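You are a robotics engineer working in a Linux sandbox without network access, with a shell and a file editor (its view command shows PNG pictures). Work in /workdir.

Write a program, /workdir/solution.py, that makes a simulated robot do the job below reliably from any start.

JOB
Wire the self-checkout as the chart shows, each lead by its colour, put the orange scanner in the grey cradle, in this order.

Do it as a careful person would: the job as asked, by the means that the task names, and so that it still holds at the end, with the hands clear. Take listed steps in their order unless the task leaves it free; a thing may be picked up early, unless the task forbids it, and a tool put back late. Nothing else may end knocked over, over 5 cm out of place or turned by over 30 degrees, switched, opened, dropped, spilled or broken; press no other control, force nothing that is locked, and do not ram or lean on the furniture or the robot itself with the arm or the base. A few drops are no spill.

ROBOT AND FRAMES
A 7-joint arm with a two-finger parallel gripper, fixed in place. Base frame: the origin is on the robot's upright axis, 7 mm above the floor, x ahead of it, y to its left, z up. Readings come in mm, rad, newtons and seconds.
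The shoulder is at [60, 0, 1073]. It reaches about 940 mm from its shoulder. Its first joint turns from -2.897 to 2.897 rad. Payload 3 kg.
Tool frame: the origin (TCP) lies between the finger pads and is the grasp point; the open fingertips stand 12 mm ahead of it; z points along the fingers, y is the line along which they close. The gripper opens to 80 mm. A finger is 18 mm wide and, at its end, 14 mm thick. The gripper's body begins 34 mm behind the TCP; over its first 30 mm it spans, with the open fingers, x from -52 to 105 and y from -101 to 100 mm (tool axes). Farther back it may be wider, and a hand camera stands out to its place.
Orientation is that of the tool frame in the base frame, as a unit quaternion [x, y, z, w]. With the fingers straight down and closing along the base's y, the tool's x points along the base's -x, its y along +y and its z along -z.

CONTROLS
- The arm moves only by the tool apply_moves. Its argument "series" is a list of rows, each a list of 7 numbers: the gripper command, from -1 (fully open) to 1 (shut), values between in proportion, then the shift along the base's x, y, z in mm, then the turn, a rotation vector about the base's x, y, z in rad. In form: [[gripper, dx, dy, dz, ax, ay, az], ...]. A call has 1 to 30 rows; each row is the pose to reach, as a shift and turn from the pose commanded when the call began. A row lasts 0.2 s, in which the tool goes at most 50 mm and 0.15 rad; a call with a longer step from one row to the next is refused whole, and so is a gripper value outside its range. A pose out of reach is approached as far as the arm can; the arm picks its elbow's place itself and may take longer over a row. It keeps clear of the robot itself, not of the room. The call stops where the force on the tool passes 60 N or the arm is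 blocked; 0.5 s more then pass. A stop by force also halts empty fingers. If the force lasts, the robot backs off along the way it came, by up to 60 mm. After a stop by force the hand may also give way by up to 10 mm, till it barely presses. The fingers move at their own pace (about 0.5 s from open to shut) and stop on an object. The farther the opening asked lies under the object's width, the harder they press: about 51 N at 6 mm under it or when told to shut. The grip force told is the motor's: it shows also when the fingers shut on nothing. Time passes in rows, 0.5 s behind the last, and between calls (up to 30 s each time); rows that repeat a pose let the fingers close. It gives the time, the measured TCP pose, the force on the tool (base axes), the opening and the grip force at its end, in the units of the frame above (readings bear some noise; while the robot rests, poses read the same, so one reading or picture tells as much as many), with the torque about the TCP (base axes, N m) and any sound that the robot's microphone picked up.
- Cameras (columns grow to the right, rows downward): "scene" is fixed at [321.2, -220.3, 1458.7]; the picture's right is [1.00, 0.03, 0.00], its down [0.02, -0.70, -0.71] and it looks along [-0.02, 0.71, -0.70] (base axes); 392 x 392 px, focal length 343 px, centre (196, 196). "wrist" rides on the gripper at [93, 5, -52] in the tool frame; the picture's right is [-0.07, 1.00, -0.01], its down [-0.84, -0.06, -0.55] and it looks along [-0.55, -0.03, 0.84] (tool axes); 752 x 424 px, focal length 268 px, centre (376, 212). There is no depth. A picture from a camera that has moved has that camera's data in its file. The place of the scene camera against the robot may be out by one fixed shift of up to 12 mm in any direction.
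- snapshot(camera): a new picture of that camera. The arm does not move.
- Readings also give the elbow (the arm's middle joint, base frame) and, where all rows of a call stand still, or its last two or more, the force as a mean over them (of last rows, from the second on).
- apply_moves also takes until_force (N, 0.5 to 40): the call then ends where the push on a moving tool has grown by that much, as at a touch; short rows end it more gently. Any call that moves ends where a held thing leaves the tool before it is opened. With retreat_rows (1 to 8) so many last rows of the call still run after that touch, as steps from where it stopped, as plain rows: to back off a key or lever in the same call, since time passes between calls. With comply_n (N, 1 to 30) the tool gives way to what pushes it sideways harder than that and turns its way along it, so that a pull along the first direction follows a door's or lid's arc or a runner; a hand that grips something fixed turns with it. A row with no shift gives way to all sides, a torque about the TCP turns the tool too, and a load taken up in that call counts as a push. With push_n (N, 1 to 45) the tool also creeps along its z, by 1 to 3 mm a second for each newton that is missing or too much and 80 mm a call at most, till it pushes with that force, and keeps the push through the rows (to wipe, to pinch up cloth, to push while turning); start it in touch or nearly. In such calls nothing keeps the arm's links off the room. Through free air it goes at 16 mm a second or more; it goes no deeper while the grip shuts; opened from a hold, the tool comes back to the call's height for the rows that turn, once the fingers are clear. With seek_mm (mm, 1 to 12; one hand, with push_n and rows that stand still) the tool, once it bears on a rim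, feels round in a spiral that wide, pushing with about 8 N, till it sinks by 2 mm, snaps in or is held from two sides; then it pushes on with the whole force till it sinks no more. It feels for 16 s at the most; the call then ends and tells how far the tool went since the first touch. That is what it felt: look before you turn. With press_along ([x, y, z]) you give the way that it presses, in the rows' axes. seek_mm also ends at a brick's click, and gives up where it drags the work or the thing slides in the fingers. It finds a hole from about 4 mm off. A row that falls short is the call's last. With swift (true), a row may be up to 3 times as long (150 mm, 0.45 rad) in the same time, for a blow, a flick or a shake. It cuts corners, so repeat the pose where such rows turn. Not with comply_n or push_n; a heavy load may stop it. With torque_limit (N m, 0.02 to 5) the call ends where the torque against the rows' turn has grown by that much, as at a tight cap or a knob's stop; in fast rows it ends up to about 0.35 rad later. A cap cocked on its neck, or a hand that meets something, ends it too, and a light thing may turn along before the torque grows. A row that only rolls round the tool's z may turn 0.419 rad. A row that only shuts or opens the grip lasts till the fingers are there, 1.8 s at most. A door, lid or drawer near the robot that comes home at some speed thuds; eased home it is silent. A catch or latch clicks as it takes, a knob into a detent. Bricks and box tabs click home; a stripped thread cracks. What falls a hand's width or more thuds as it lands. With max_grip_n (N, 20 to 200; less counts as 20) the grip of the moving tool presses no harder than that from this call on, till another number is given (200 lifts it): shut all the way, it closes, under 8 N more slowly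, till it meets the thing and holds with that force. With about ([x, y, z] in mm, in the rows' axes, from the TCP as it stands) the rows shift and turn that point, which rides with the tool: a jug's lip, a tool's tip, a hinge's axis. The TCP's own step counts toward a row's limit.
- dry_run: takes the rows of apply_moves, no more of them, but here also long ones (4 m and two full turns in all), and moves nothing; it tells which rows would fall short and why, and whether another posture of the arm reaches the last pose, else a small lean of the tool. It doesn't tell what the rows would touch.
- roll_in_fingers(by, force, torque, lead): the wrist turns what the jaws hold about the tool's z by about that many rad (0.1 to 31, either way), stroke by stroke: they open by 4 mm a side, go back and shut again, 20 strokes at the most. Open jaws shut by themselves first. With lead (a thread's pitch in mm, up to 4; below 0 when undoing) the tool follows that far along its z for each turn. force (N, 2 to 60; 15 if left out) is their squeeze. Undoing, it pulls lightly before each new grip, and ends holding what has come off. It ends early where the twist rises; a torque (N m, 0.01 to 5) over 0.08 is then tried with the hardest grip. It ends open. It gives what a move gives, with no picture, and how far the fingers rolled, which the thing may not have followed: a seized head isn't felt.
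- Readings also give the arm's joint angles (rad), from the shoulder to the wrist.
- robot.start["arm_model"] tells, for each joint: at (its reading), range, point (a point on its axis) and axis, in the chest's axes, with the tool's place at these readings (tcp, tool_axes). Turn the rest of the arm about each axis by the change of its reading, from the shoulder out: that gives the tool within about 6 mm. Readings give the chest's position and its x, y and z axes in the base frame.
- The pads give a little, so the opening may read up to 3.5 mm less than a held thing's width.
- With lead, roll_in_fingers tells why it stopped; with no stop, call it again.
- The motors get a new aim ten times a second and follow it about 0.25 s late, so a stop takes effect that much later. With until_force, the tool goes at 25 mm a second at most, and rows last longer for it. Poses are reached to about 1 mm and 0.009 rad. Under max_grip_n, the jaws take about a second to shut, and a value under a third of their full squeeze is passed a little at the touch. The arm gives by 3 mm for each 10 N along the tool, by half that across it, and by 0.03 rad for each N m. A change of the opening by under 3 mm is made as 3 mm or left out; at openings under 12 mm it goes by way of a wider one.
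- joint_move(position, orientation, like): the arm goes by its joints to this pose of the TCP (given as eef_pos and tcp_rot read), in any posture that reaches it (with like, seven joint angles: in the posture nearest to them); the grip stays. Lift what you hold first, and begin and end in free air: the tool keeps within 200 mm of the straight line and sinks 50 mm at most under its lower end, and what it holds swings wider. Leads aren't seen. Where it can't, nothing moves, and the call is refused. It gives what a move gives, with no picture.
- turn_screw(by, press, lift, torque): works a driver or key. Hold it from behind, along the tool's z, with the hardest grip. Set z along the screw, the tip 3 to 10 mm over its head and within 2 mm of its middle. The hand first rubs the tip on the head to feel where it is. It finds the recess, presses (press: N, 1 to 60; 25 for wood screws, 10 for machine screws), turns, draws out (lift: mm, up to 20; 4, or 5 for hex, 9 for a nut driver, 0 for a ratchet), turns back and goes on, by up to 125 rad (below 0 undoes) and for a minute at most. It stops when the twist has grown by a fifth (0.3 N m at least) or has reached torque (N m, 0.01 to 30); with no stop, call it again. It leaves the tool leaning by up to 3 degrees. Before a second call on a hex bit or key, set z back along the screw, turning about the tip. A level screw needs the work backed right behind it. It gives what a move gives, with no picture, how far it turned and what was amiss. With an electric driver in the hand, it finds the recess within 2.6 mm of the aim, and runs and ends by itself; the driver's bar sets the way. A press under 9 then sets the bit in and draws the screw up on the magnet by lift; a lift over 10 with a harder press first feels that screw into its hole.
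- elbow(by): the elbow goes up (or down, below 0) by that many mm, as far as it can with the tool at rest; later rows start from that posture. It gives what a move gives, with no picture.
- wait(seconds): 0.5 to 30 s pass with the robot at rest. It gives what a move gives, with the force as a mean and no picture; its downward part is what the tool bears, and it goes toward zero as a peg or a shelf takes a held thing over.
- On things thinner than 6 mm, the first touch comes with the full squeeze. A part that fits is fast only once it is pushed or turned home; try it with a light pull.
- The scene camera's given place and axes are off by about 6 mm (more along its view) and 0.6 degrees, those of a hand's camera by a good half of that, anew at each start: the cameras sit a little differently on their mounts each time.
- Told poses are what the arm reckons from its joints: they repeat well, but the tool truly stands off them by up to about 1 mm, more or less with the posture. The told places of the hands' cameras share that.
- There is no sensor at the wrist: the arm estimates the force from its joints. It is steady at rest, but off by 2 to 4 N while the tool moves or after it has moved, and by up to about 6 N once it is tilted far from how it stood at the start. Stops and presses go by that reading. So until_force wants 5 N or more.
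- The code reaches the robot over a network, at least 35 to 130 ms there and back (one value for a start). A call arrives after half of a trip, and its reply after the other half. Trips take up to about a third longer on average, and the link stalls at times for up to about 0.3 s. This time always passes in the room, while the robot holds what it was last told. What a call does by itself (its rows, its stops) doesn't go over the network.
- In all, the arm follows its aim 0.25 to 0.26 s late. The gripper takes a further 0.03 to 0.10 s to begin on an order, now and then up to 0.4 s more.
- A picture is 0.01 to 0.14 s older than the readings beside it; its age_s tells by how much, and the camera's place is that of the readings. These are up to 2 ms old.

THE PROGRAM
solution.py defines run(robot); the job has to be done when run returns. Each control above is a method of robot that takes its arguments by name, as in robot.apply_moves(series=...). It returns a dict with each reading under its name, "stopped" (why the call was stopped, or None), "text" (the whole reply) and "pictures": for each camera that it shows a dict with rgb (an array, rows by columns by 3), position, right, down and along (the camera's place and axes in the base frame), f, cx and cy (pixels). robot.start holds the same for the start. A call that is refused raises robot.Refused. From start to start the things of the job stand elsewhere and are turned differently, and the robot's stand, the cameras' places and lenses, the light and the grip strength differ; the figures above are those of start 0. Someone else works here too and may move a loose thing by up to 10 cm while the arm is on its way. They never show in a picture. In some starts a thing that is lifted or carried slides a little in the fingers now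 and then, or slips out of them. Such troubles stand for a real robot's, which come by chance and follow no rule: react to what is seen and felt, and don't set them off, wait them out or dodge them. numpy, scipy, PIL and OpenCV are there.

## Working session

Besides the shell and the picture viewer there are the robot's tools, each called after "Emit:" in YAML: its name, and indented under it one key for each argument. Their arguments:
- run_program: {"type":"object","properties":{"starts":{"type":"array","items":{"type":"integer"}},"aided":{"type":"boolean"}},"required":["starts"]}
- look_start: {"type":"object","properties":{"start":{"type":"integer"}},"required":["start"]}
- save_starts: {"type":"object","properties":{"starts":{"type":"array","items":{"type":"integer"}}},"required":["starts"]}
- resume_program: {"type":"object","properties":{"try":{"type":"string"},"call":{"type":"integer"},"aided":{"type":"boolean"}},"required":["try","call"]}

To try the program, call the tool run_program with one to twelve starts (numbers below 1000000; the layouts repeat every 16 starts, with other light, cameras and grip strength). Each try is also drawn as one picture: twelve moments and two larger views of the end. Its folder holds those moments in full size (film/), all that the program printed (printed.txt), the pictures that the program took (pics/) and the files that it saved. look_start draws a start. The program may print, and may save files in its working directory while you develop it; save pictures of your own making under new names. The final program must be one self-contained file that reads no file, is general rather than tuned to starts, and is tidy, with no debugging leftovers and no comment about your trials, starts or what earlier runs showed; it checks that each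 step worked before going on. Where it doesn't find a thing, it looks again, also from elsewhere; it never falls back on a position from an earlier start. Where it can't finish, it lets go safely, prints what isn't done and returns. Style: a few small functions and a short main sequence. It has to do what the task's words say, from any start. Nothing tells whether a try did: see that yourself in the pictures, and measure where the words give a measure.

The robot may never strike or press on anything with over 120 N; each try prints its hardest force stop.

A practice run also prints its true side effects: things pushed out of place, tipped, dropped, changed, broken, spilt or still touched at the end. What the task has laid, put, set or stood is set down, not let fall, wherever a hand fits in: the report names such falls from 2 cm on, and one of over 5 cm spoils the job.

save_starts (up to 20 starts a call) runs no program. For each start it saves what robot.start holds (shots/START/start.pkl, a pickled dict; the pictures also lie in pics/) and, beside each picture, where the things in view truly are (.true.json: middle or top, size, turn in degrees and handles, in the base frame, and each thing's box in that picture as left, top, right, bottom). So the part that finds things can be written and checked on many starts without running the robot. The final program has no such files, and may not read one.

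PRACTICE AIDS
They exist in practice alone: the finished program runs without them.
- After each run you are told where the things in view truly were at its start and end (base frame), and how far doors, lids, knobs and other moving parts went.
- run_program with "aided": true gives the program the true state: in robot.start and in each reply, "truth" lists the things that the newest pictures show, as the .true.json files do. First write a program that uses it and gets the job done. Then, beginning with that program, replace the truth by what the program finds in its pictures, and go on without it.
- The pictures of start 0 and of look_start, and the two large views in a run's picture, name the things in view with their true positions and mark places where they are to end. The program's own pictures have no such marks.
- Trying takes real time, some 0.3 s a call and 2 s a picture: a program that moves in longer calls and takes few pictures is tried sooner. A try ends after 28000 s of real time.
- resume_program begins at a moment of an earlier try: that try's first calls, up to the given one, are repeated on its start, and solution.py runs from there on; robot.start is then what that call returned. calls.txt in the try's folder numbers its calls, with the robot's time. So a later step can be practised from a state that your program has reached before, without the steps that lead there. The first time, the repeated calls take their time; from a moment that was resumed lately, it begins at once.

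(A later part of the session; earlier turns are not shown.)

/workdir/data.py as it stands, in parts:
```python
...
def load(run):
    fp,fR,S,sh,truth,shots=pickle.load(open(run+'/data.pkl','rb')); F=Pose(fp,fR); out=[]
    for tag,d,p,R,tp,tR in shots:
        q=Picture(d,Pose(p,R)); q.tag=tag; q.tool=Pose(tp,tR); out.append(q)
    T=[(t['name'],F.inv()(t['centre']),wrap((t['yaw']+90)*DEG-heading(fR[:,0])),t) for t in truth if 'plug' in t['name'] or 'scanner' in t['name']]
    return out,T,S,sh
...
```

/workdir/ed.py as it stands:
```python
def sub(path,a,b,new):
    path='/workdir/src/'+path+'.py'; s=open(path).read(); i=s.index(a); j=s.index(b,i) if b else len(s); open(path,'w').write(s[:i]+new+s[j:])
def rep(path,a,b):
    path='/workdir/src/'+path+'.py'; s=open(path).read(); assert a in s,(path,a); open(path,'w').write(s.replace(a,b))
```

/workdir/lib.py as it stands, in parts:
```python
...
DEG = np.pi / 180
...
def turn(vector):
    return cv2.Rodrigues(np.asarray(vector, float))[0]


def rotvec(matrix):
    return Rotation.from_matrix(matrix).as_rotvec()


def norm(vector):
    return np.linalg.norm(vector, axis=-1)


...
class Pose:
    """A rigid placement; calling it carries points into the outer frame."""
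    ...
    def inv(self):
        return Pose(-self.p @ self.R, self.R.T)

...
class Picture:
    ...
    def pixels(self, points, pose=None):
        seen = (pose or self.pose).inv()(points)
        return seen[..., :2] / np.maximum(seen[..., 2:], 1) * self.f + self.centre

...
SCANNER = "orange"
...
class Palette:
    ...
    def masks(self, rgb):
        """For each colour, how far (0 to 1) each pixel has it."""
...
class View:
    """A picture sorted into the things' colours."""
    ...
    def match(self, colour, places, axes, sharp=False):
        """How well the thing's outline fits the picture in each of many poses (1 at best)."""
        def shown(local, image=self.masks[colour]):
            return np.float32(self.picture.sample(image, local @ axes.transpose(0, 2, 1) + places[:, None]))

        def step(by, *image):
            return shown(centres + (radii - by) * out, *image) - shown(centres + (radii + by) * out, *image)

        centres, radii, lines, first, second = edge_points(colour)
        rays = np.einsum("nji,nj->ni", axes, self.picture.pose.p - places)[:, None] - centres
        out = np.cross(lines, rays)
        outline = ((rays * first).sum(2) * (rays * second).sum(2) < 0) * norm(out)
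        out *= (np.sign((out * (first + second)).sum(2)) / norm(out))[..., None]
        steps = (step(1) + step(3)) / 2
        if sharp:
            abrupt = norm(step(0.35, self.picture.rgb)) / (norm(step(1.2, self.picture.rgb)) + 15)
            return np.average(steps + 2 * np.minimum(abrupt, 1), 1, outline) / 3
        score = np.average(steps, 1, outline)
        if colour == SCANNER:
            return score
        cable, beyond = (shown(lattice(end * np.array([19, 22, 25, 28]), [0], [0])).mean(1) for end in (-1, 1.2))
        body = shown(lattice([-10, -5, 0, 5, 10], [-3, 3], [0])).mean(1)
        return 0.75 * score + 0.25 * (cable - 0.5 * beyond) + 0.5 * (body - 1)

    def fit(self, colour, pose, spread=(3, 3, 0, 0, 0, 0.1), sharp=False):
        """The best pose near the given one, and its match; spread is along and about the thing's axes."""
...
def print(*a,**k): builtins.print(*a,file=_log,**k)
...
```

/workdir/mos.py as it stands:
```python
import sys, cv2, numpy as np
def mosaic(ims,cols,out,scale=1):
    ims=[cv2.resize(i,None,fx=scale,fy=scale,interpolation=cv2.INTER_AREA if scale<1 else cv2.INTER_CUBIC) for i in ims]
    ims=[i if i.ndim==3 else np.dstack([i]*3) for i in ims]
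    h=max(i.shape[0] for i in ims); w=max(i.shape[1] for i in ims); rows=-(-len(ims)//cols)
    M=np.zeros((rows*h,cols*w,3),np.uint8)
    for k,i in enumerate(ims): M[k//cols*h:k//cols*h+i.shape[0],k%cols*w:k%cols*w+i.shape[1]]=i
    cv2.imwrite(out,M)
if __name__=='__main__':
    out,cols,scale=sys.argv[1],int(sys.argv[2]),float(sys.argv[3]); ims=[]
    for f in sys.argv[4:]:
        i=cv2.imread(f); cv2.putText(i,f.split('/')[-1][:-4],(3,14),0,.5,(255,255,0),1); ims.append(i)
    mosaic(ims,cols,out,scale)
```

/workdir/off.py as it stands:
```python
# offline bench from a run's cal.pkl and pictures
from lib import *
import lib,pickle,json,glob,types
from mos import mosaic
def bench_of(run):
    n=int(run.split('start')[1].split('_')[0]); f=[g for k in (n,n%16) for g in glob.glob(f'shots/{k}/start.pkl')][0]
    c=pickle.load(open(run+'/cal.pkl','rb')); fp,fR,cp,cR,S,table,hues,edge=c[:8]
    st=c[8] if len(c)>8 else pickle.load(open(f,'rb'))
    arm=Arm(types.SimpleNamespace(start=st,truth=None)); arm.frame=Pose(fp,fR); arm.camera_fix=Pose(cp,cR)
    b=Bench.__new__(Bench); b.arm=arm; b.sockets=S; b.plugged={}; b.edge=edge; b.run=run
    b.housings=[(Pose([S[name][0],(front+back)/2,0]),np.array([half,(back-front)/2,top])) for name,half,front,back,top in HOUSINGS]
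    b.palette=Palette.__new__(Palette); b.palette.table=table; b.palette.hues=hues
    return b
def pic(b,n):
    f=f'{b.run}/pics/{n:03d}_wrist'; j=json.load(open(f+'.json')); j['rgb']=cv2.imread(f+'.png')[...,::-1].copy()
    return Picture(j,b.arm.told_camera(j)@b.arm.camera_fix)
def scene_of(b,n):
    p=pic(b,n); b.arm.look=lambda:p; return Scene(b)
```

```bash
cd /workdir; ./sm runs/013_*
```

```text
013_start34 #38 blue [98 -113] 175 router | H 0 -3 1 29 0 B10 | ok | #61 blue [168 -178] 146 port 5 | H 20 1 1 29 12 B10 | PUSH [0 -2 1] 0 | ok | #93 green [-32 -266] -4 terminal | H 20 -3 5 30 0 A10 | ok | #114 green [41 -251] -98 port 4 | H 0 -3 1 30 0 B10 | ok | #135 yellow [-144 -111] 30 reader | H 25 -8 5 30 0 A28 | ok | #158 yellow [-125 -127] 3 port 2 | H 0 -3 1 30 0 A10 | ok | #179 red [183 -264] -140 printer | H 3 -8 1 30 0 B18 | ok | #201 red [75 -191] 22 port 1 | DRAG red 8 s 56 [5 -219] [-69 -40] tilt 0 | #214 red [8 -234] 18 port 1 | H 0 -3 1 30 0 A10 | ok | H 8 -10 12 60 0 A10 | SETDOWN [0 0 0] | CRADLE [3. -0.12 0.] 0.7101581477227195 | RESULT 8 True 438
013_start37 #38 blue [36 -72] 176 router | #40 blue [10 -109] 176 port 5 | H 4 -3 1 23 0 B10 | ok | #60 blue [25 -69] 167 router | DRAG blue 16 s 24 [68 -78] [21 -77] tilt -15 | !#66 fingers came down on something | #69 blue [25 -65] 165 router | DRAG blue 23 s 120 [161 -95] [85 -85] tilt -15 | #82 blue [137 -38] 127 router | DRAG blue 6 s 40 [174 -84] [-60 -104] tilt -15 | #95 blue [67 -111] 150 router | H 6 -3 1 23 0 B10 | PUSH [1 -7 0] 0 | PUSH [1 -6 -10] 0 | !#124 blue plug did not snap into router | SETDOWN [1 1 -6] | #132 blue [313 -74] 66 router | H 0 -3 1 29 0 B10 | ok | #152 green [-151 -279] -33 terminal | H 0 -3 1 30 0 A10 | ok | #174 green [-76 -165] 105 port 4 | H 0 -3 1 30 0 A10 | ok | #194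 yellow [-178 -75] 9 reader | #196 yellow [-156 -150] 2 port 2 | H 0 -3 1 30 0 B10 | ok | #216 yellow [-164 -51] 83 reader | H 3 -8 1 30 0 A18 | ok | #236 red [80 -196] 164 port 1 | #238 red [78 -228] 142 printer | DRAG red 4 s 24 [123 -207] [164 44] tilt 0 | #252 red [246 -137] 145 port 1 | H 19 -8 1 24 0 [-37] B10 | ok | #273 red [49 -237] 137 printer | DRAG red 4 s 24 [83 -264] [57 57] tilt 0 | #286 red [86 -211] 180 printer | H 21 -8 1 30 12 B18 | ok | H 0 -10 12 60 0 A10 | SETDOWN [0 1 1] | CRADLE [2.87 0.13 0.] 0.8068589871673248 | RESULT 8 True 585
013_start39 SHOVE 48 [-47 -22 0] [-52 -85 0] yaw 436 tilt 15 | #48 blue [183 -28] -179 router | #50 blue [92 -116] -177 port 5 | H 0 -3 1 29 0 B10 | ok | #71 blue [178 -24] 170 router | DRAG blue 45 s 88 [281 -53] [-85 -147] tilt -15 | #85 blue [173 -85] 125 router | H 0 -3 1 29 0 B10 | ok | #107 green [-218 -175] -29 terminal | #109 green [-132 -184] 0 port 4 | H 0 -3 1 30 0 A10 | ok | #129 green [-197 -170] 90 terminal | H 13 -8 1 30 0 [-37] A0 | ok | #152 yellow [24 -89] 94 reader | #154 yellow [46 -108] 80 port 2 | DRAG yellow 182 s 40 [28 -150] [-77 -21] tilt 0 | !#160 fingers came down on something | #163 yellow [24 -89] 93 reader | #165 yellow [46 -108] 80 port 2 | DRAG yellow 179 s 40 [28 -150] [-77 -21] tilt 0 | !#171 fingers came down on something | #174 yellow [24 -89] 93 reader | #176 yellow [45 -108] 80 port 2 | DRAG yellow 181 s 40 [28 -150] [-77 -21] tilt 0 | !#182 fingers came down on something | #185 yellow [23 -89] 94 reader | #187 yellow [45 -107] 79 port 2 | DRAG yellow 183 s 40 [28 -150] [-77 -21] tilt 0 | !#193 fingers came down on something | #196 yellow [23 -89] 94 port 2 | #198 yellow [33 -136] -93 reader | !#200 yellow thing is no longer where it was seen | #203 yellow [23 -89] 93 port 2 | #205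 yellow [33 -136] -92 reader | !#207 yellow thing is no longer where it was seen | #210 yellow [23 -89] 94 reader | #212 yellow [45 -107] 81 port 2 | DRAG yellow 198 s 40 [27 -150] [-77 -21] tilt 0 | !#218 fingers came down on something | #221 yellow [23 -90] 92 reader | #223 yellow [45 -107] 81 port 2 | DRAG yellow 184 s 40 [29 -150] [-77 -21] tilt 0 | !#229 fingers came down on something | #232 yellow [23 -90] 93 reader | #234 yellow [45 -107] 82 port 2 | DRAG yellow 192 s 40 [27 -150] [-77 -21] tilt 0 | !#240 fingers came down on something | #243 red [64 -208] -144 port 1 | H 33 -3 5 30 0 [-32] B10 | ok | #265 red [91 -269] -173 printer | H 13 -8 1 30 0 [-37] B18 | ok | H 0 -10 12 60 0 A10 | SETDOWN [0 1 0] | CRADLE [1.79 0.33 0.] 0.6660359283804744 | RESULT 6 True 505 | Not done: yellow lead is not plugged in
```

```bash
cd /workdir && cat > pv.py <<'E'
# pv.py cols scale run:n,n run:n ... : the wrist pictures at or before those calls
import sys,os,cv2
from mos import mosaic
ims=[]
for a in sys.argv[3:]:
    r,ns=a.split(':'); k,s=r.split('_')
    for n in map(int,ns.split(',')):
        while not os.path.exists(f:=f'runs/{int(k):03d}_start{s}/pics/{n:03d}_wrist.png'): n-=1
        i=cv2.imread(f)[:370].copy(); cv2.putText(i,f'{s}:{n}',(3,24),0,.8,(255,255,255),2); ims.append(i)
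mosaic(ims,int(sys.argv[1]),'v/a.png',float(sys.argv[2]))
E
python3 pv.py 3 .62 13_39:107,129,152,156 13_37:62,97,107,238,275; awk '/#95 /,/#131 /' runs/013_start37/log.txt | ./lg | cut -c1-170; awk '/#63 /,/#67 /' runs/013_start37/log.txt | ./lg | cut -c1-170
```

```text
  scene b(67,-111,150/85) y(-156,-150,3/90) y(-179,-75,9/86) r(80,-196,164/93) r(84,-224,158/87) g(-137,-208,-23/67) g(-151,-279,-33/67) o(6,-232,-76/93)
NEXT blue [  67.29 -110.72    7.  ] 150 router t 148.7
   #96 joint t=151.0 p=[63.7 -58.7 137.3] F=[0.5 0.4 0.6] w=20.2/0.1 0
  scene b(67,-111,149/90) y(-155,-150,3/94) y(-178,-75,8/89) r(81,-195,168/52)
HOLD blue 6 -3 1.2 23.0 0 [] side -1 tilt 10
   #98 apply t=152.9 p=[63.6 -58.7 137.2] F=[0.5 0.4 0.5] w=23.3/0.1 1
   #99 joint t=155.5 p=[69.5 -111.3 100.5] F=[-0.4 -1.1 -0.7] w=23.3/0.0 0
  ~hover blue at [66.1 -110.3 7.0] pitch 0.0 score 0.97 true-off [-2.0 0.1 1.3] dyaw 0 tilt 85 h 19
   #101 apply t=156.7 p=[68.9 -111.7 40.8] F=[0.6 -0.7 0.0] w=23.3/0.1 2
   #102 apply t=159.2 p=[68.8 -112.2 14.5] F=[0.4 -0.1 0.0] w=23.3/0.0 {'until_force': 7} 9
   #103 apply t=160.2 p=[68.8 -112.2 14.7] F=[0.4 -0.2 0.0] w=16.0/56.8 1
   #104 apply t=161.7 p=[68.9 -112.2 60.3] F=[-1.1 -0.4 -1.2] w=16.0/55.9 4
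   #105 apply t=167.1 p=[345.3 -59.2 67.7] F=[-0.1 -0.2 -0.8] w=16.2/55.7 24
  ~expected blue at [345.3 -56.2 60.1] pitch -0.0 score 0.00 true-off [-0.9 -0.0 0.2] dyaw 0 tilt 85 h 19
  ~held blue at [345.5 -57.8 57.5] pitch -19.0 score 0.75 true-off [-0.3 0.2 2.9] dyaw -0 tilt 85 h 19
   #107 apply t=168.8 p=[345.4 -40.4 53.7] F=[-0.8 -1.2 -1.5] w=16.2/55.6 3
   #108 apply t=170.2 p=[344.4 -36.4 38.8] F=[-1.0 -2.1 -1.5] w=16.2/56.2 {'until_force': 8} 4
   #109 apply t=172.2 p=[346.0 -31.9 39.1] F=[-0.8 -1.9 -1.0] w=16.2/56.1 {'until_force': 9} 11 stopped in row 7:  changed by as much as was asked
   #110 apply t=183.3 p=[345.4 -28.8 28.9] F=[-1.1 -9.1 -2.5] w=16.0/55.5 {'push_n': 12 'seek_mm': 4} 4 the tool went since the first touch: [1.7 2.7 -9.7]
   #111 apply t=185.3 p=[345.9 -28.1 29.0] F=[-2.1 -7.7 1.3] w=16.0/55.9 {'until_force': 25} 13 stopped in row 7:  changed by as much as was asked
   #112 apply t=187.9 p=[346.1 -27.8 29.0] F=[-3.6 -6.2 1.1] w=16.0/55.9 {'until_force': 40} 10 stopped in row 10:  changed by as much as was asked
   #113 apply t=190.6 p=[346.2 -27.8 29.0] F=[-3.3 -6.3 1.6] w=16.0/56.7 {'until_force': 40} 12 stopped in row 10:  changed by as much as was asked
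   #114 apply t=191.4 p=[346.4 -27.4 28.9] F=[-4.8 -4.7 9.7] w=16.0/55.7 1
PUSH [ 1.05 -6.69  0.  ] 0
   #115 apply t=194.0 p=[347.3 -64.5 41.4] F=[-0.6 -0.9 -1.3] w=16.0/55.9 10
  ~expected blue at [347.2 -59.8 32.2] pitch 0.0 score 0.00 true-off [-0.8 -0.4 4.1] dyaw 0 tilt 105 h 27
  ~held blue at [347.1 -58.6 32.2] pitch -0.7 score 0.71 true-off [-2.1 -0.5 4.0] dyaw -0 tilt 105 h 27
   #117 apply t=195.5 p=[346.5 -42.7 46.7] F=[-0.4 -1.0 -1.6] w=16.0/56.3 2
   #118 apply t=197.0 p=[346.9 -39.1 32.3] F=[-0.6 -0.6 -1.1] w=16.0/55.5 {'until_force': 8} 4
   #119 apply t=199.7 p=[345.5 -28.8 28.8] F=[0.6 0.4 -5.0] w=16.0/56.0 {'until_force': 9} 11 stopped in row 10:  changed by as much as was asked
   #120 apply t=201.8 p=[346.1 -27.5 29.0] F=[-0.3 -2.1 -3.8] w=16.0/55.6 {'until_force': 25} 9 stopped in row 7:  changed by as much as was asked
   #121 apply t=204.4 p=[346.1 -27.1 29.2] F=[-2.5 -7.2 0.0] w=16.0/56.2 {'until_force': 40} 11 stopped in row 10:  changed by as much as was asked
   #122 apply t=206.9 p=[346.1 -27.1 29.3] F=[-2.0 -7.9 0.3] w=16.0/56.6 {'until_force': 40} 13 stopped in row 9:  changed by as much as was asked
   #123 apply t=207.7 p=[346.4 -27.1 29.3] F=[-8.0 -15.7 17.2] w=16.0/55.4 1
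PUSH [ 1.11 -6.4  -9.96] 0
   #124 apply t=210.2 p=[346.9 -61.7 38.8] F=[-0.7 -0.3 -0.8] w=16.0/56.3 9
Trying again: the blue plug did not snap into the router
   #125 apply t=212.3 p=[285.6 -130.2 59.4] F=[-0.6 -0.9 -2.3] w=16.0/55.5 7
   #126 apply t=213.3 p=[286.3 -130.1 28.6] F=[-0.3 -2.2 -0.5] w=16.0/55.8 2
   #127 apply t=216.1 p=[286.4 -130.2 15.8] F=[-0.7 -1.1 -0.6] w=16.0/55.5 {'until_force': 6} 13 stopped in row 11:  changed by as much as was asked
SETDOWN [ 1.44  0.81 -6.15]
   #128 apply t=217.2 p=[286.4 -130.3 15.8] F=[-0.7 -0.6 -1.4] w=26.0/0.0 1
   #129 apply t=219.0 p=[286.9 -129.6 99.1] F=[-0.5 -1.2 -1.6] w=26.0/0.1 5
   #130 apply t=219.8 p=[288.1 -128.5 99.5] F=[-0.1 -1.3 -1.0] w=26.0/0.0 1
   #131 joint t=222.1 p=[-3.5 -142.7 257.1] F=[-0.2 -0.5 0.2] w=26.0/0.1 0
   #63 apply t=86.7 p=[21.1 -42.2 137.3] F=[-0.4 0.9 -0.4] w=19.0/0.1 1
   #64 joint t=89.4 p=[69.6 -80.1 100.3] F=[0.6 0.0 -0.5] w=19.0/0.0 0
   #65 apply t=90.4 p=[69.8 -79.8 40.2] F=[0.4 0.1 0.5] w=19.0/0.3 2
   #66 apply t=93.2 p=[69.0 -78.5 21.0] F=[-0.9 1.0 3.0] w=19.0/0.1 {'until_force': 7} 9 stopped in row 9:  changed by as much as was asked
Trying again: the fingers came down on something
   #67 apply t=94.7 p=[68.8 -78.9 98.6] F=[-0.4 0.4 -1.2] w=19.0/0.0 4
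```

View /workdir/v/a.png

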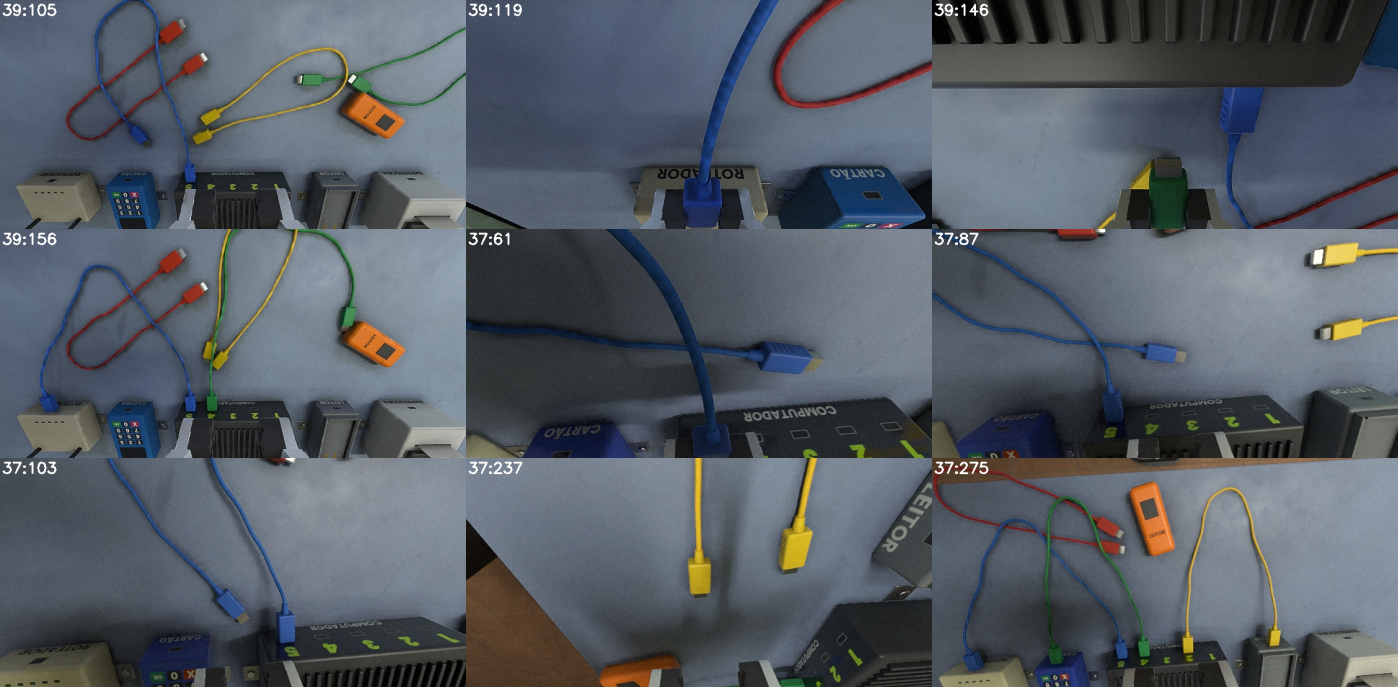

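```bash
cd /workdir && cat > pf.py <<'E'
import re,glob,functools
@functools.cache
def files(run):
    ns=[int(m[1]) for m in re.finditer(r'#(\d+) snap wrist',open(run+'/log.txt').read())]
    fs=sorted(glob.glob(run+'/pics/*_wrist.png'),key=lambda f:int(f.split('/')[-1].split('_')[0]))
    return dict(zip(ns,fs[-len(ns):]))
def file(run,n):
    F=files(run); n=max(k for k in F if k<=n); return n,F[n]
E
python3 - <<'E'
s=open('/workdir/pv.py').read()
a=s.index("        while not"); b=s.index("        i=cv2")
s=s[:a]+"        n,f=pf.file(glob.glob(f'runs/{int(k):03d}_start{s}*')[0],n)\n"+s[b:]
open('/workdir/pv.py','w').write(s.replace('import sys,os,cv2','import sys,os,cv2,pf,glob'))
s=open('/workdir/off.py').read()
open('/workdir/off.py','w').write(s.replace("f=f'{b.run}/pics/{n:03d}_wrist'","f=pf.file(b.run,n)[1][:-4]").replace('import lib,','import lib,pf,').replace("f=[g for k in (n,n%16) for g in glob.glob(f'shots/{k}/start.pkl')][0]","f=f'shots/{n%16}/start.pkl'"))
E
cat > kept.py <<'E'
from off import *
def kept(tags,pat='runs/*'):
  D=[]
  for f in sorted(glob.glob(pat+'/kept.pkl')):
    b=bench_of(f[:-9])
    for tag,n,colour,tp,tR,ep,eR,T in pickle.load(open(f,'rb')):
      if tag not in tags or not T: continue
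      a,R,t=min(T,key=lambda t:norm(t[0]-ep))
      if colour==SCANNER: true=Pose(a,R if R[:,0]@eR[:,0]>0 else R@turn(np.pi*Z))
      else: true=Pose(a,R@turn(-(t['tilt']-90)*DEG*Y))
      true.t=t
      D.append((f[5:8]+'_'+f[14:-9]+f':{n}',colour,View(pic(b,n),b.palette),Pose(tp,tR),Pose(ep,eR),true))
  if 'held' in tags:
    import t3
    for colour,q,tool,exp,m,true in t3.D:
      v=View.__new__(View); v.picture=q; v.masks={colour:m}; D.append(('old',colour,v,tool,exp,true))
  return D
def err(true,f): d=true.inv()@f; return np.r_[d.p,rotvec(d.R)[1]/DEG]
E
cat > t5.py <<'E'
from kept import *
D=kept(['held']); E=[]; ims=[]
for n,c,v,tool,exp,true in D:
    f,s=v.fit(c,exp,(3,.6,3,.01,.15,.01),True); e=err(true,f); E.append(e)
    if abs(e[3])>4 or abs(e[:3]).max()>2 or c==SCANNER:
        g,s2=v.fit(c,true,(.7,.6,.7,.01,.02,.01),True); print(n,c,e,round(s,2),'at truth',round(s2,2),'exp',err(true,exp))
        u=v.picture.pixels(exp.p).astype(int); sl=np.s_[max(u[1]-60,0):u[1]+60,u[0]-50:u[0]+50]
        if c!=SCANNER: ims.append(np.hstack([v.picture.rgb[sl][...,::-1],np.dstack([np.uint8(v.masks[c][sl]*255)]*3)]))
print(len(D),np.median(E,0)); mosaic(ims,3,'v/a.png',2.5)
E
python3 t5.py
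```

```text
013_34:147 yellow [ 0.51  0.19  1.   -5.96] 0.7 at truth 0.73 exp [-13.81  -0.19  -0.25  -1.05]
013_34:251 orange [ 0.66 -0.02 -0.63  1.49] 0.72 at truth 0.66 exp [-0.1  -0.19  0.57 -0.06]
013_37:106 blue [-0.46 -0.13 -2.9  14.04] 0.75 at truth 0.73 exp [ 0.9   0.04 -0.1  -4.99]
013_37:116 blue [ 0.89  0.36 -4.45 15.72] 0.71 at truth 0.69 exp [-0.29  0.32 -4.2  14.99]
013_37:327 orange [ 1.47  0.41 -0.67  0.01] 0.55 at truth 0.56 exp [ 0.4   0.57  0.87 -0.08]
013_39:300 orange [ 1.06 -0.45 -0.01  1.83] 0.78 at truth 0.74 exp [ 0.31 -0.24  0.33  0.11]
old yellow [ 2.04 -0.88  1.64 -4.  ] 0.71 at truth 0.7 exp [ 0.02 -0.39  0.62 -0.06]
50 [ 0.6   0.07  0.45 -0.51]
```

View /workdir/v/a.png

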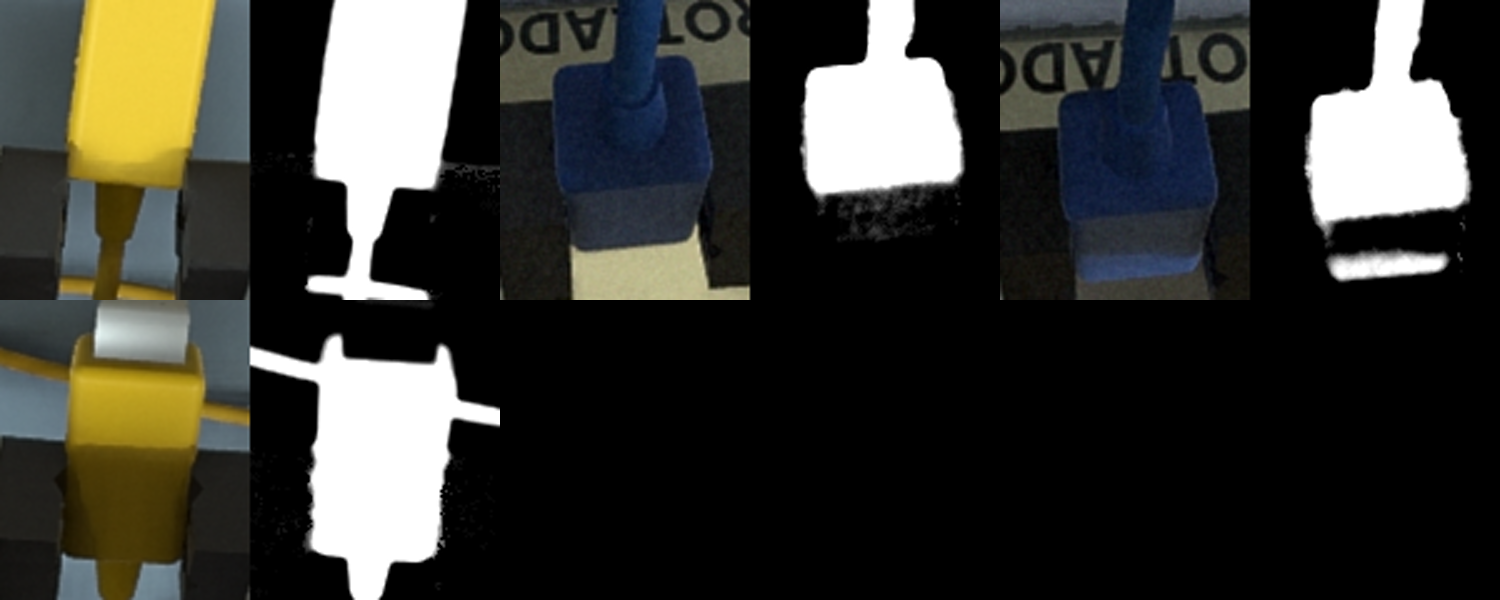

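```bash
cd /workdir && python3 - <<'E'
from ed import *
sub('d_see','        outline = ((rays','        if colour == SCANNER:\n            return score','''        faces = np.sign((rays * first).sum(2)) + np.sign((rays * second).sum(2))
        outline, crease = (faces == 0) * norm(out), (faces > 0) * (radii[:, 0] == 0)
        out *= (np.sign((out * (first + second)).sum(2)) / norm(out))[..., None]
        score = np.average(step(1) + step(3), 1, outline) / 2
        if sharp:
            abrupt = norm(step(0.35, self.picture.rgb)) / (norm(step(1.2, self.picture.rgb)) + 15)
            return 0.3 * score + 0.9 * (np.minimum(abrupt, 1) * (outline + crease)).sum(1) / ((outline + crease).sum(1) + 6)
''')
E
./mk; cat > t5.py <<'E'
from kept import *
D=kept(['held']); E=[]; rng=np.random.default_rng(0)
for n,c,v,tool,exp,true in D:
  for k,init in enumerate((exp,true@Pose(rng.normal(size=3)*[5,0,2],turn(rng.normal()*.1*Y)))):
    f,s=v.fit(c,init,(5,.6,3,.01,.15,.01),True); e=err(true,f); E.append(np.r_[e,s])
    if abs(e[3])>4.5 or abs(e[:3]).max()>2.2: print(n,k,c,e,round(s,2),'init',err(true,init))
print(len(D),np.median(E,0),np.std(E,0),np.min(E,0))
E
python3 t5.py
```

```text
013_34:126 1 green [3.69 0.48 1.08 2.26] 0.82 init [-2.72 -0.    0.82  5.97]
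013_34:147 0 yellow [ 0.63  0.22  1.35 -6.47] 0.81 init [-13.81  -0.19  -0.25  -1.05]
013_34:147 1 yellow [ 0.34  0.17  0.51 -4.56] 0.85 init [-0.64  0.   -1.33  2.01]
013_34:251 1 orange [-2.26 -0.26 -0.55  1.62] 0.78 init [-3.27  0.    1.57  8.56]
013_37:106 0 blue [-0.73 -0.04  0.16  7.6 ] 0.89 init [ 0.9   0.04 -0.1  -4.99]
013_37:106 1 blue [-1.34 -0.09 -1.11 13.37] 0.85 init [ 1.32  0.    2.92 11.23]
013_37:116 0 blue [ 0.45  0.38 -4.32 15.68] 0.82 init [-0.29  0.32 -4.2  14.99]
013_37:143 1 blue [-0.96  0.13 -2.74 16.75] 0.79 init [-0.02  0.   -2.58  2.26]
013_37:299 1 red [ 3.67  0.91 -3.13 11.11] 0.93 init [-3.31 -0.    0.1  11.47]
old 0 green [ 2.91 -0.01  0.86 -1.97] 0.81 init [-0.09  0.46  0.22 -0.01]
50 [ 0.52  0.09  0.41 -0.48  0.87] [0.99 0.44 0.95 3.34 0.07] [-2.26 -0.88 -4.32 -6.47  0.64]
```

```bash
cd /workdir && wc -l src/*.py && cat src/a_base.py src/b_arm.py
```

```text
   70 src/a_base.py
  158 src/b_arm.py
  137 src/c_survey.py
  135 src/d_see.py
   48 src/dev_log.py
  182 src/e_bench.py
  172 src/f_plan.py
  296 src/g_act.py
   21 src/x1.py
   35 src/x2.py
   21 src/x3.py
   51 src/x4.py
 1326 total
"""Wire the self-checkout as its chart shows, then put the scanner in its cradle.

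Lengths are in mm, angles in rad. The "bench" frame has its origin on the table
under the computer's middle socket, x along the row of devices to the right,
y into the sockets and z up.
"""
from collections import Counter, namedtuple
from functools import cache
from itertools import combinations, groupby, pairwise, product

import cv2
import numpy as np
from scipy import ndimage
from scipy.optimize import least_squares
from scipy.spatial.transform import Rotation

X, Y, Z = np.eye(3)
DEG = np.pi / 180


class Trouble(Exception):
    """A step did not work."""


# ---------------------------------------------------------------- poses

def turn(vector):
    return cv2.Rodrigues(np.asarray(vector, float))[0]


def rotvec(matrix):
    return Rotation.from_matrix(matrix).as_rotvec()


def norm(vector):
    return np.linalg.norm(vector, axis=-1)


def heading(vector):
    return np.arctan2(vector[1], vector[0])


def wrap(angle):
    return (angle + np.pi) % (2 * np.pi) - np.pi


class Pose:
    """A rigid placement; calling it carries points into the outer frame."""

    def __init__(self, p=(0, 0, 0), R=np.eye(3)):
        self.p, self.R = np.array(p, float), np.array(R, float)

    def __call__(self, points):
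        return np.asarray(points) @ self.R.T + self.p

    def __matmul__(self, other):
        return Pose(self(other.p), self.R @ other.R)

    def inv(self):
        return Pose(-self.p @ self.R, self.R.T)

    def shifted(self, by):
        return Pose(self.p + by, self.R)


def hand(yaw, tilt=0.0, lean=0.0):
    """Tool axes, fingers down: the camera's side faces yaw and the fingers tilt that way."""
    return turn(yaw * Z) @ turn(lean * X) @ turn(-tilt * Y) @ np.diag([1, -1, -1])


# ---------------------------------------------------------------- the arm

class Picture:
    """A picture of the hand camera with the camera's pose."""

    def __init__(self, data, pose):
        self.rgb, self.f, self.pose = data["rgb"], data["f"], pose
        self.centre = np.array([data["cx"], data["cy"]]) - 0.5

    def pixels(self, points, pose=None):
        seen = (pose or self.pose).inv()(points)
        return seen[..., :2] / np.maximum(seen[..., 2:], 1) * self.f + self.centre

    def on_level(self, pixels, z):
        """Where the pixels' rays meet the level plane at height z."""
        flat = (np.asarray(pixels) - self.centre) / self.f
        rays = np.concatenate([flat, np.ones_like(flat[..., :1])], -1) @ self.pose.R.T
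        return self.pose.p + rays * (z - self.pose.p[2]) / rays[..., 2:]

    def sample(self, image, grid, outside=0):
        """The image's values at a 2-D grid of points in space."""
        at = self.pixels(grid).astype(np.float32)
        return cv2.remap(image, at[..., 0], at[..., 1], cv2.INTER_LINEAR, borderValue=outside)


class Arm:
    """The robot, moved and read in a frame of choice (at first its base frame)."""

    def __init__(self, robot):
        self.robot, self.reading = robot, robot.start
        self.model = {key: np.array(value) for key, value in robot.start["arm_model"].items()}
        self.chest = Pose(robot.start["chest position"], np.transpose(robot.start["chest axes"]))
        self.frame, self.camera_fix, self.opening, self.heard = Pose(), Pose(), 80, Counter()
        self.aim = self.pose
        self.mount = self.pose.inv() @ self.told_camera(robot.start["pictures"]["wrist"])

    @property
    def pose(self):
        R = Rotation.from_quat(self.reading["tcp_rot"]).as_matrix()
        return self.frame.inv() @ Pose(self.reading["eef_pos"], R)

    @property
    def width(self):
        return self.reading["grip_width"]

    @property
    def shoulder(self):
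        return self.frame.inv()(self.chest(self.model["point"][0]))

    def told_camera(self, data):
        axes = np.column_stack([data["right"], data["down"], data["along"]])
        return self.frame.inv() @ Pose(data["position"], turn(rotvec(axes)))

    def look(self):
        data = self.robot.snapshot(camera="wrist")["pictures"]["wrist"]
        return Picture(data, self.told_camera(data) @ self.camera_fix)

    def aimed(self, target, R, distance):
        """The tool pose with axes R whose camera looks at the target from that far."""
        return Pose(target - R @ self.mount(distance * Z), R)

    def kinematics(self, joints):
        """The tool's pose in the chest's frame, and its Jacobian."""
        link, points, axes = Pose(), [], []
        for angle, point, axis in zip(joints - self.model["at"], self.model["point"], self.model["axis"]):
            points.append(link(point))
            axes.append(link.R @ axis)
            R = turn(angle * axis)
            link = link @ Pose(point - R @ point, R)
        tool = link @ Pose(self.model["tcp"], self.model["tool_axes"].T)
        return tool, np.vstack([np.cross(axes, tool.p - points).T, np.transpose(axes)])

    def bearing_and_roll(self, pose):
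        """About how far the first joint, and the last from the middle of its range, turn for the pose."""
        goal = self.chest.inv() @ self.frame @ pose
        bearing = heading(goal.p - self.model["point"][0])
        return bearing, wrap(bearing - heading(-goal.R[:, 0]) - self.model["range"][6].mean())

    def swing(self, start, goal):
        """The turn about the vertical between two poses, the way round that the wrist can go."""
        bearing, roll = np.subtract(self.bearing_and_roll(goal), self.bearing_and_roll(start))
        return bearing - roll

    def posture(self, pose, margin=0.12):
        """Joint angles for the pose, elbow up and clear of the joints' ends, or None."""
        goal = self.chest.inv() @ self.frame @ pose
        low, high = (self.model["range"] + [margin, -margin]).T
        low[3] = 0.6
        bearing, roll = self.bearing_and_roll(pose)
        liked = np.clip([bearing, 0.6, 0, 2.1, 0, 0.4, roll + (low[6] + high[6]) / 2], low + 0.2, high - 0.2)
        weight, ease = np.repeat([1, 200], 3), np.array([0.3, 0.1, 1, 0.1, 0.5, 0.1, 0.3])

        def misfit(joints):
            tool = self.kinematics(joints)[0]
            return weight * np.r_[tool.p - goal.p, rotvec(tool.R @ goal.R.T)]

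        fit = least_squares(
            lambda q: np.r_[misfit(q), ease * (q - liked)], liked,
            lambda q: np.vstack([weight[:, None] * self.kinematics(q)[1], np.diag(ease)]),
            bounds=(low, high), max_nfev=60, ftol=1e-3)
        return fit.x if norm(misfit(fit.x)) < 0.5 else None

    def reaches(self, *poses):
        return all(self.posture(pose) is not None for pose in poses)

    def call(self, control, path, **arguments):
        """Run a control along the path and note the pose it leaves commanded; tells whether it got to the end."""
        try:
            self.reading = control(**arguments)
        except self.robot.Refused as refusal:
            raise Trouble(f"a move was refused ({refusal})")
        text = self.reading["text"]
        self.heard.update(text.partition("heard:")[2].partition("\n")[0].replace(",", " ").split())
        arrived = not self.reading["stopped"] and "out of reach" not in text
        self.aim = path[-1] if arrived else self.frame @ self.pose
        if "on the row's line" in text:
            line = [Pose(p, last.R) for first, last in pairwise(path) for p in np.linspace(first.p, last.p, 20)]
            self.aim = min(line, key=lambda pose: norm(pose.p - self.aim.p))
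        return arrived

    def travel(self, pose):
        """Go through free air by the joints, into an easy posture."""
        joints, goal = self.posture(pose), self.frame @ pose
        if joints is None:
            raise Trouble("a pose is out of reach")
        if not self.call(self.robot.joint_move, [goal], position=goal.p.tolist(), like=joints.tolist(),
                         orientation=Rotation.from_matrix(goal.R).as_quat().tolist()):
            raise Trouble("the arm was stopped on its way")
        if norm(self.pose.p - pose.p) > 1.5:
            print("   OFF", self.pose.p - pose.p, rotvec(self.pose.R @ pose.R.T) / DEG)  # DEV
            self.move(pose)

    def move(self, *poses, step=40, rest=0, **options):
        """Go straight from pose to pose, by at most step a row; tells whether it ran to the end."""
        path = [self.aim]
        for pose in poses:
            last, goal = path[-1], self.frame @ pose
            shift, swing = goal.p - last.p, rotvec(goal.R @ last.R.T)
            count = int(max(norm(shift) / step, norm(swing) / 0.13)) + 1
            path += [Pose(last.p + part * shift, turn(part * swing) @ last.R) for part in np.arange(1, count + 1) / count]
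        path += path[-1:] * rest
        for first in range(0, len(path) - 1, 30):
            start, *stretch = path[first:first + 31]
            rows = [[1 - self.opening / 40, *(pose.p - start.p), *rotvec(pose.R @ start.R.T)] for pose in stretch]
            if not self.call(self.robot.apply_moves, [start, *stretch], series=np.array(rows).tolist(), **options):
                return False
        return True

    def go(self, *poses, **options):
        """A move that has to run to its end."""
        if not self.move(*poses, **options):
            raise Trouble(f"a move ended early ({self.reading['stopped']})")

    def grip(self, opening, **options):
        self.opening = opening
        self.move(self.frame.inv() @ self.aim, **options)
```

```bash
cd /workdir && cat src/d_see.py
```

```text
# ---------------------------------------------------------------- seeing plugs and the scanner

# Things go by their colour. Each has its x along its length, a plug's toward its metal tip.
SCANNER = "orange"
LEADS = ("blue", "yellow", "red", "green")
HUES = {"blue": 110, "yellow": 293, "red": 350, "green": 232, "orange": 328}
HALF = dict(zip(HUES, np.array([(16, 8.5, 7), (16, 9, 6), (16, 9, 6), (16, 9, 6), (52, 22, 13)])))
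TIP = {"blue": 13, "yellow": 9, "red": 9, "green": 9, "orange": 0}
TIP_TOP = {"blue": 4, "yellow": 3, "red": 3, "green": 3, "orange": 2}  # where the colour ends on the front
SURE = 0.45  # the least match of a thing that is there


def lattice(xs, ys, zs):
    return np.array(list(product(xs, ys, zs)), float)


def corners(half):
    return lattice(*np.outer(half, (-1, 1)))


def lying(colour, place, yaw):
    return Pose([place[0], place[1], HALF[colour][2]], turn(yaw * Z))


def chroma(rgb):
    """Hue and strength of colour as one complex number, whatever the brightness."""
    red, green, blue = np.moveaxis(np.float32(rgb), -1, 0)
    return (red - green + 1j * (blue - green)) / ((red + green + blue) / 3 + 15)


class Palette:
    """The colours of the table and the things in today's light, learnt from pixels of the table top."""

    def __init__(self, pixels):
        self.table, self.hues = np.median(pixels, (0, 1)), np.array(list(HUES.values())) * DEG
        tints = self.tints(pixels)
        tints = tints[abs(tints) > 0.45]
        for _ in range(4):
            nearest = abs(wrap(np.angle(tints)[:, None] - self.hues)).argmin(1)
            self.hues = np.angle([tints[nearest == k].sum() + np.exp(1j * hue) for k, hue in enumerate(self.hues)])

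    def tints(self, rgb):
        return chroma(rgb) - chroma(self.table)

    def masks(self, rgb):
        """For each colour, how far (0 to 1) each pixel has it."""
        tints = self.tints(cv2.GaussianBlur(rgb, (0, 0), 0.8))
        off = abs(wrap(np.angle(tints) - np.float32(self.hues)[:, None, None]))
        fits = (off == off.min(0)) & (off < 40 * DEG)
        return {colour: np.float32(np.clip(abs(tints) / (0.24 if colour == "blue" else 0.38) - 0.5, 0, 1) * fit)
                for colour, fit in zip(HUES, fits)}


@cache
def edge_points(colour):
    """Along a body's rounded edges: the rounding's centre and radius, the direction and the two faces."""
    edges = []
    for axis, a, b in product(range(3), (-1, 1), (-1, 1)):
        line, first, second = np.roll(np.eye(3), -axis, 0) * [[1], [a], [b]]
        corner = first + second
        for part in (np.linspace(-0.7, 0.7, 9), (-0.65, -0.5, 0.5, 0.65), (-0.4, 0, 0.4))[axis]:
            radius = 7 if colour == SCANNER else 2 + 2 * corner[0]
            centre = (part * line + corner) * HALF[colour] - radius * corner
            if corner[0] > 0 > corner[2]:
                centre, radius = [HALF[colour][0], centre[1], TIP_TOP[colour]], 0
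            edges.append((centre, [radius] * 3, line, first, second))
    return np.swapaxes(edges, 0, 1)


class View:
    """A picture sorted into the things' colours."""

    def __init__(self, picture, palette):
        self.picture, self.masks = picture, palette.masks(picture.rgb)

    def shows(self, colour, points):
        return self.picture.sample(self.masks[colour], points)

    def match(self, colour, places, axes, sharp=False):
        """How well the thing's outline fits the picture in each of many poses (1 at best)."""
        def shown(local, image=self.masks[colour]):
            return np.float32(self.picture.sample(image, local @ axes.transpose(0, 2, 1) + places[:, None]))

        def step(by, *image):
            return shown(centres + (radii - by) * out, *image) - shown(centres + (radii + by) * out, *image)

        centres, radii, lines, first, second = edge_points(colour)
        rays = np.einsum("nji,nj->ni", axes, self.picture.pose.p - places)[:, None] - centres
        out = np.cross(lines, rays)
        faces = np.sign((rays * first).sum(2)) + np.sign((rays * second).sum(2))
        outline, crease = (faces == 0) * norm(out), (faces > 0) * (radii[:, 0] == 0)
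        out *= (np.sign((out * (first + second)).sum(2)) / norm(out))[..., None]
        score = np.average(step(1) + step(3), 1, outline) / 2
        if sharp:
            abrupt = norm(step(0.35, self.picture.rgb)) / (norm(step(1.2, self.picture.rgb)) + 15)
            return 0.3 * score + 0.9 * (np.minimum(abrupt, 1) * (outline + crease)).sum(1) / ((outline + crease).sum(1) + 6)
        if colour == SCANNER:
            return score
        cable, beyond = (shown(lattice(end * np.array([19, 22, 25, 28]), [0], [0])).mean(1) for end in (-1, 1.2))
        body = shown(lattice([-10, -5, 0, 5, 10], [-3, 3], [0])).mean(1)
        return 0.75 * score + 0.25 * (cable - 0.5 * beyond) + 0.5 * (body - 1)

    def fit(self, colour, pose, spread=(3, 3, 0, 0, 0, 0.1), sharp=False):
        """The best pose near the given one, and its match; spread is along and about the thing's axes."""
        noise, mean, scatter = np.random.default_rng(0), np.zeros(6), np.eye(6)
        count, rounds = (600, 14) if sharp else (100, 6)
        for _ in range(rounds):
            trials = noise.multivariate_normal(mean, scatter, count) * np.sign(spread)
            shifts, turns = np.hsplit(trials * spread, 2)
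            scores = self.match(colour, pose(shifts), pose.R @ Rotation.from_rotvec(turns).as_matrix(), sharp)
            best = trials[np.argsort(0.003 * norm(trials) ** 2 - scores)[:count // 10]]
            mean, scatter = best.mean(0), (best - mean).T @ (best - mean) / len(best)
        shift, twist = np.split(mean * spread, 2)
        return pose @ Pose(shift, turn(twist)), scores.max()

    def find(self, colour, edge):
        """The poses of that colour's things between the table's edge and the devices, the surest first."""
        half = HALF[colour]
        grid = plane_grid(half[2] * Z, X, Y, np.arange(-650, 650, half[1] / 4), np.arange(edge + 4, 0, half[1] / 4))
        cover = cv2.blur(self.shows(colour, grid), (7, 7))
        seeds = grid[::2, ::2][cover[::2, ::2] > 0.7][:400]
        if not len(seeds):
            return []
        yaws, found, kept = np.arange(0, 360, 15) * DEG, [], []
        scores = np.array([self.match(colour, seeds, np.tile(turn(yaw * Z), (len(seeds), 1, 1))) for yaw in yaws])
        while scores.max() > 0.15 and len(found) < 8:
            way, seed = np.unravel_index(scores.argmax(), scores.shape)
            found.append(self.fit(colour, lying(colour, seeds[seed], yaws[way]), [half[1] / 3] * 2 + [0, 0, 0, 0.15]))
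            scores[np.ix_(abs(wrap(yaws - yaws[way])) < 0.8, norm(seeds - seeds[seed]) < 1.3 * half[1])] = 0
        for pose, score in sorted(found, key=lambda item: -item[1]):
            if score > SURE and pose.p[1] < -8 and all((abs(other.inv()(pose.p)) > 1.6 * half).any() for other in kept):
                pose.score = score  # DEV
                kept.append(pose)
        return kept
```

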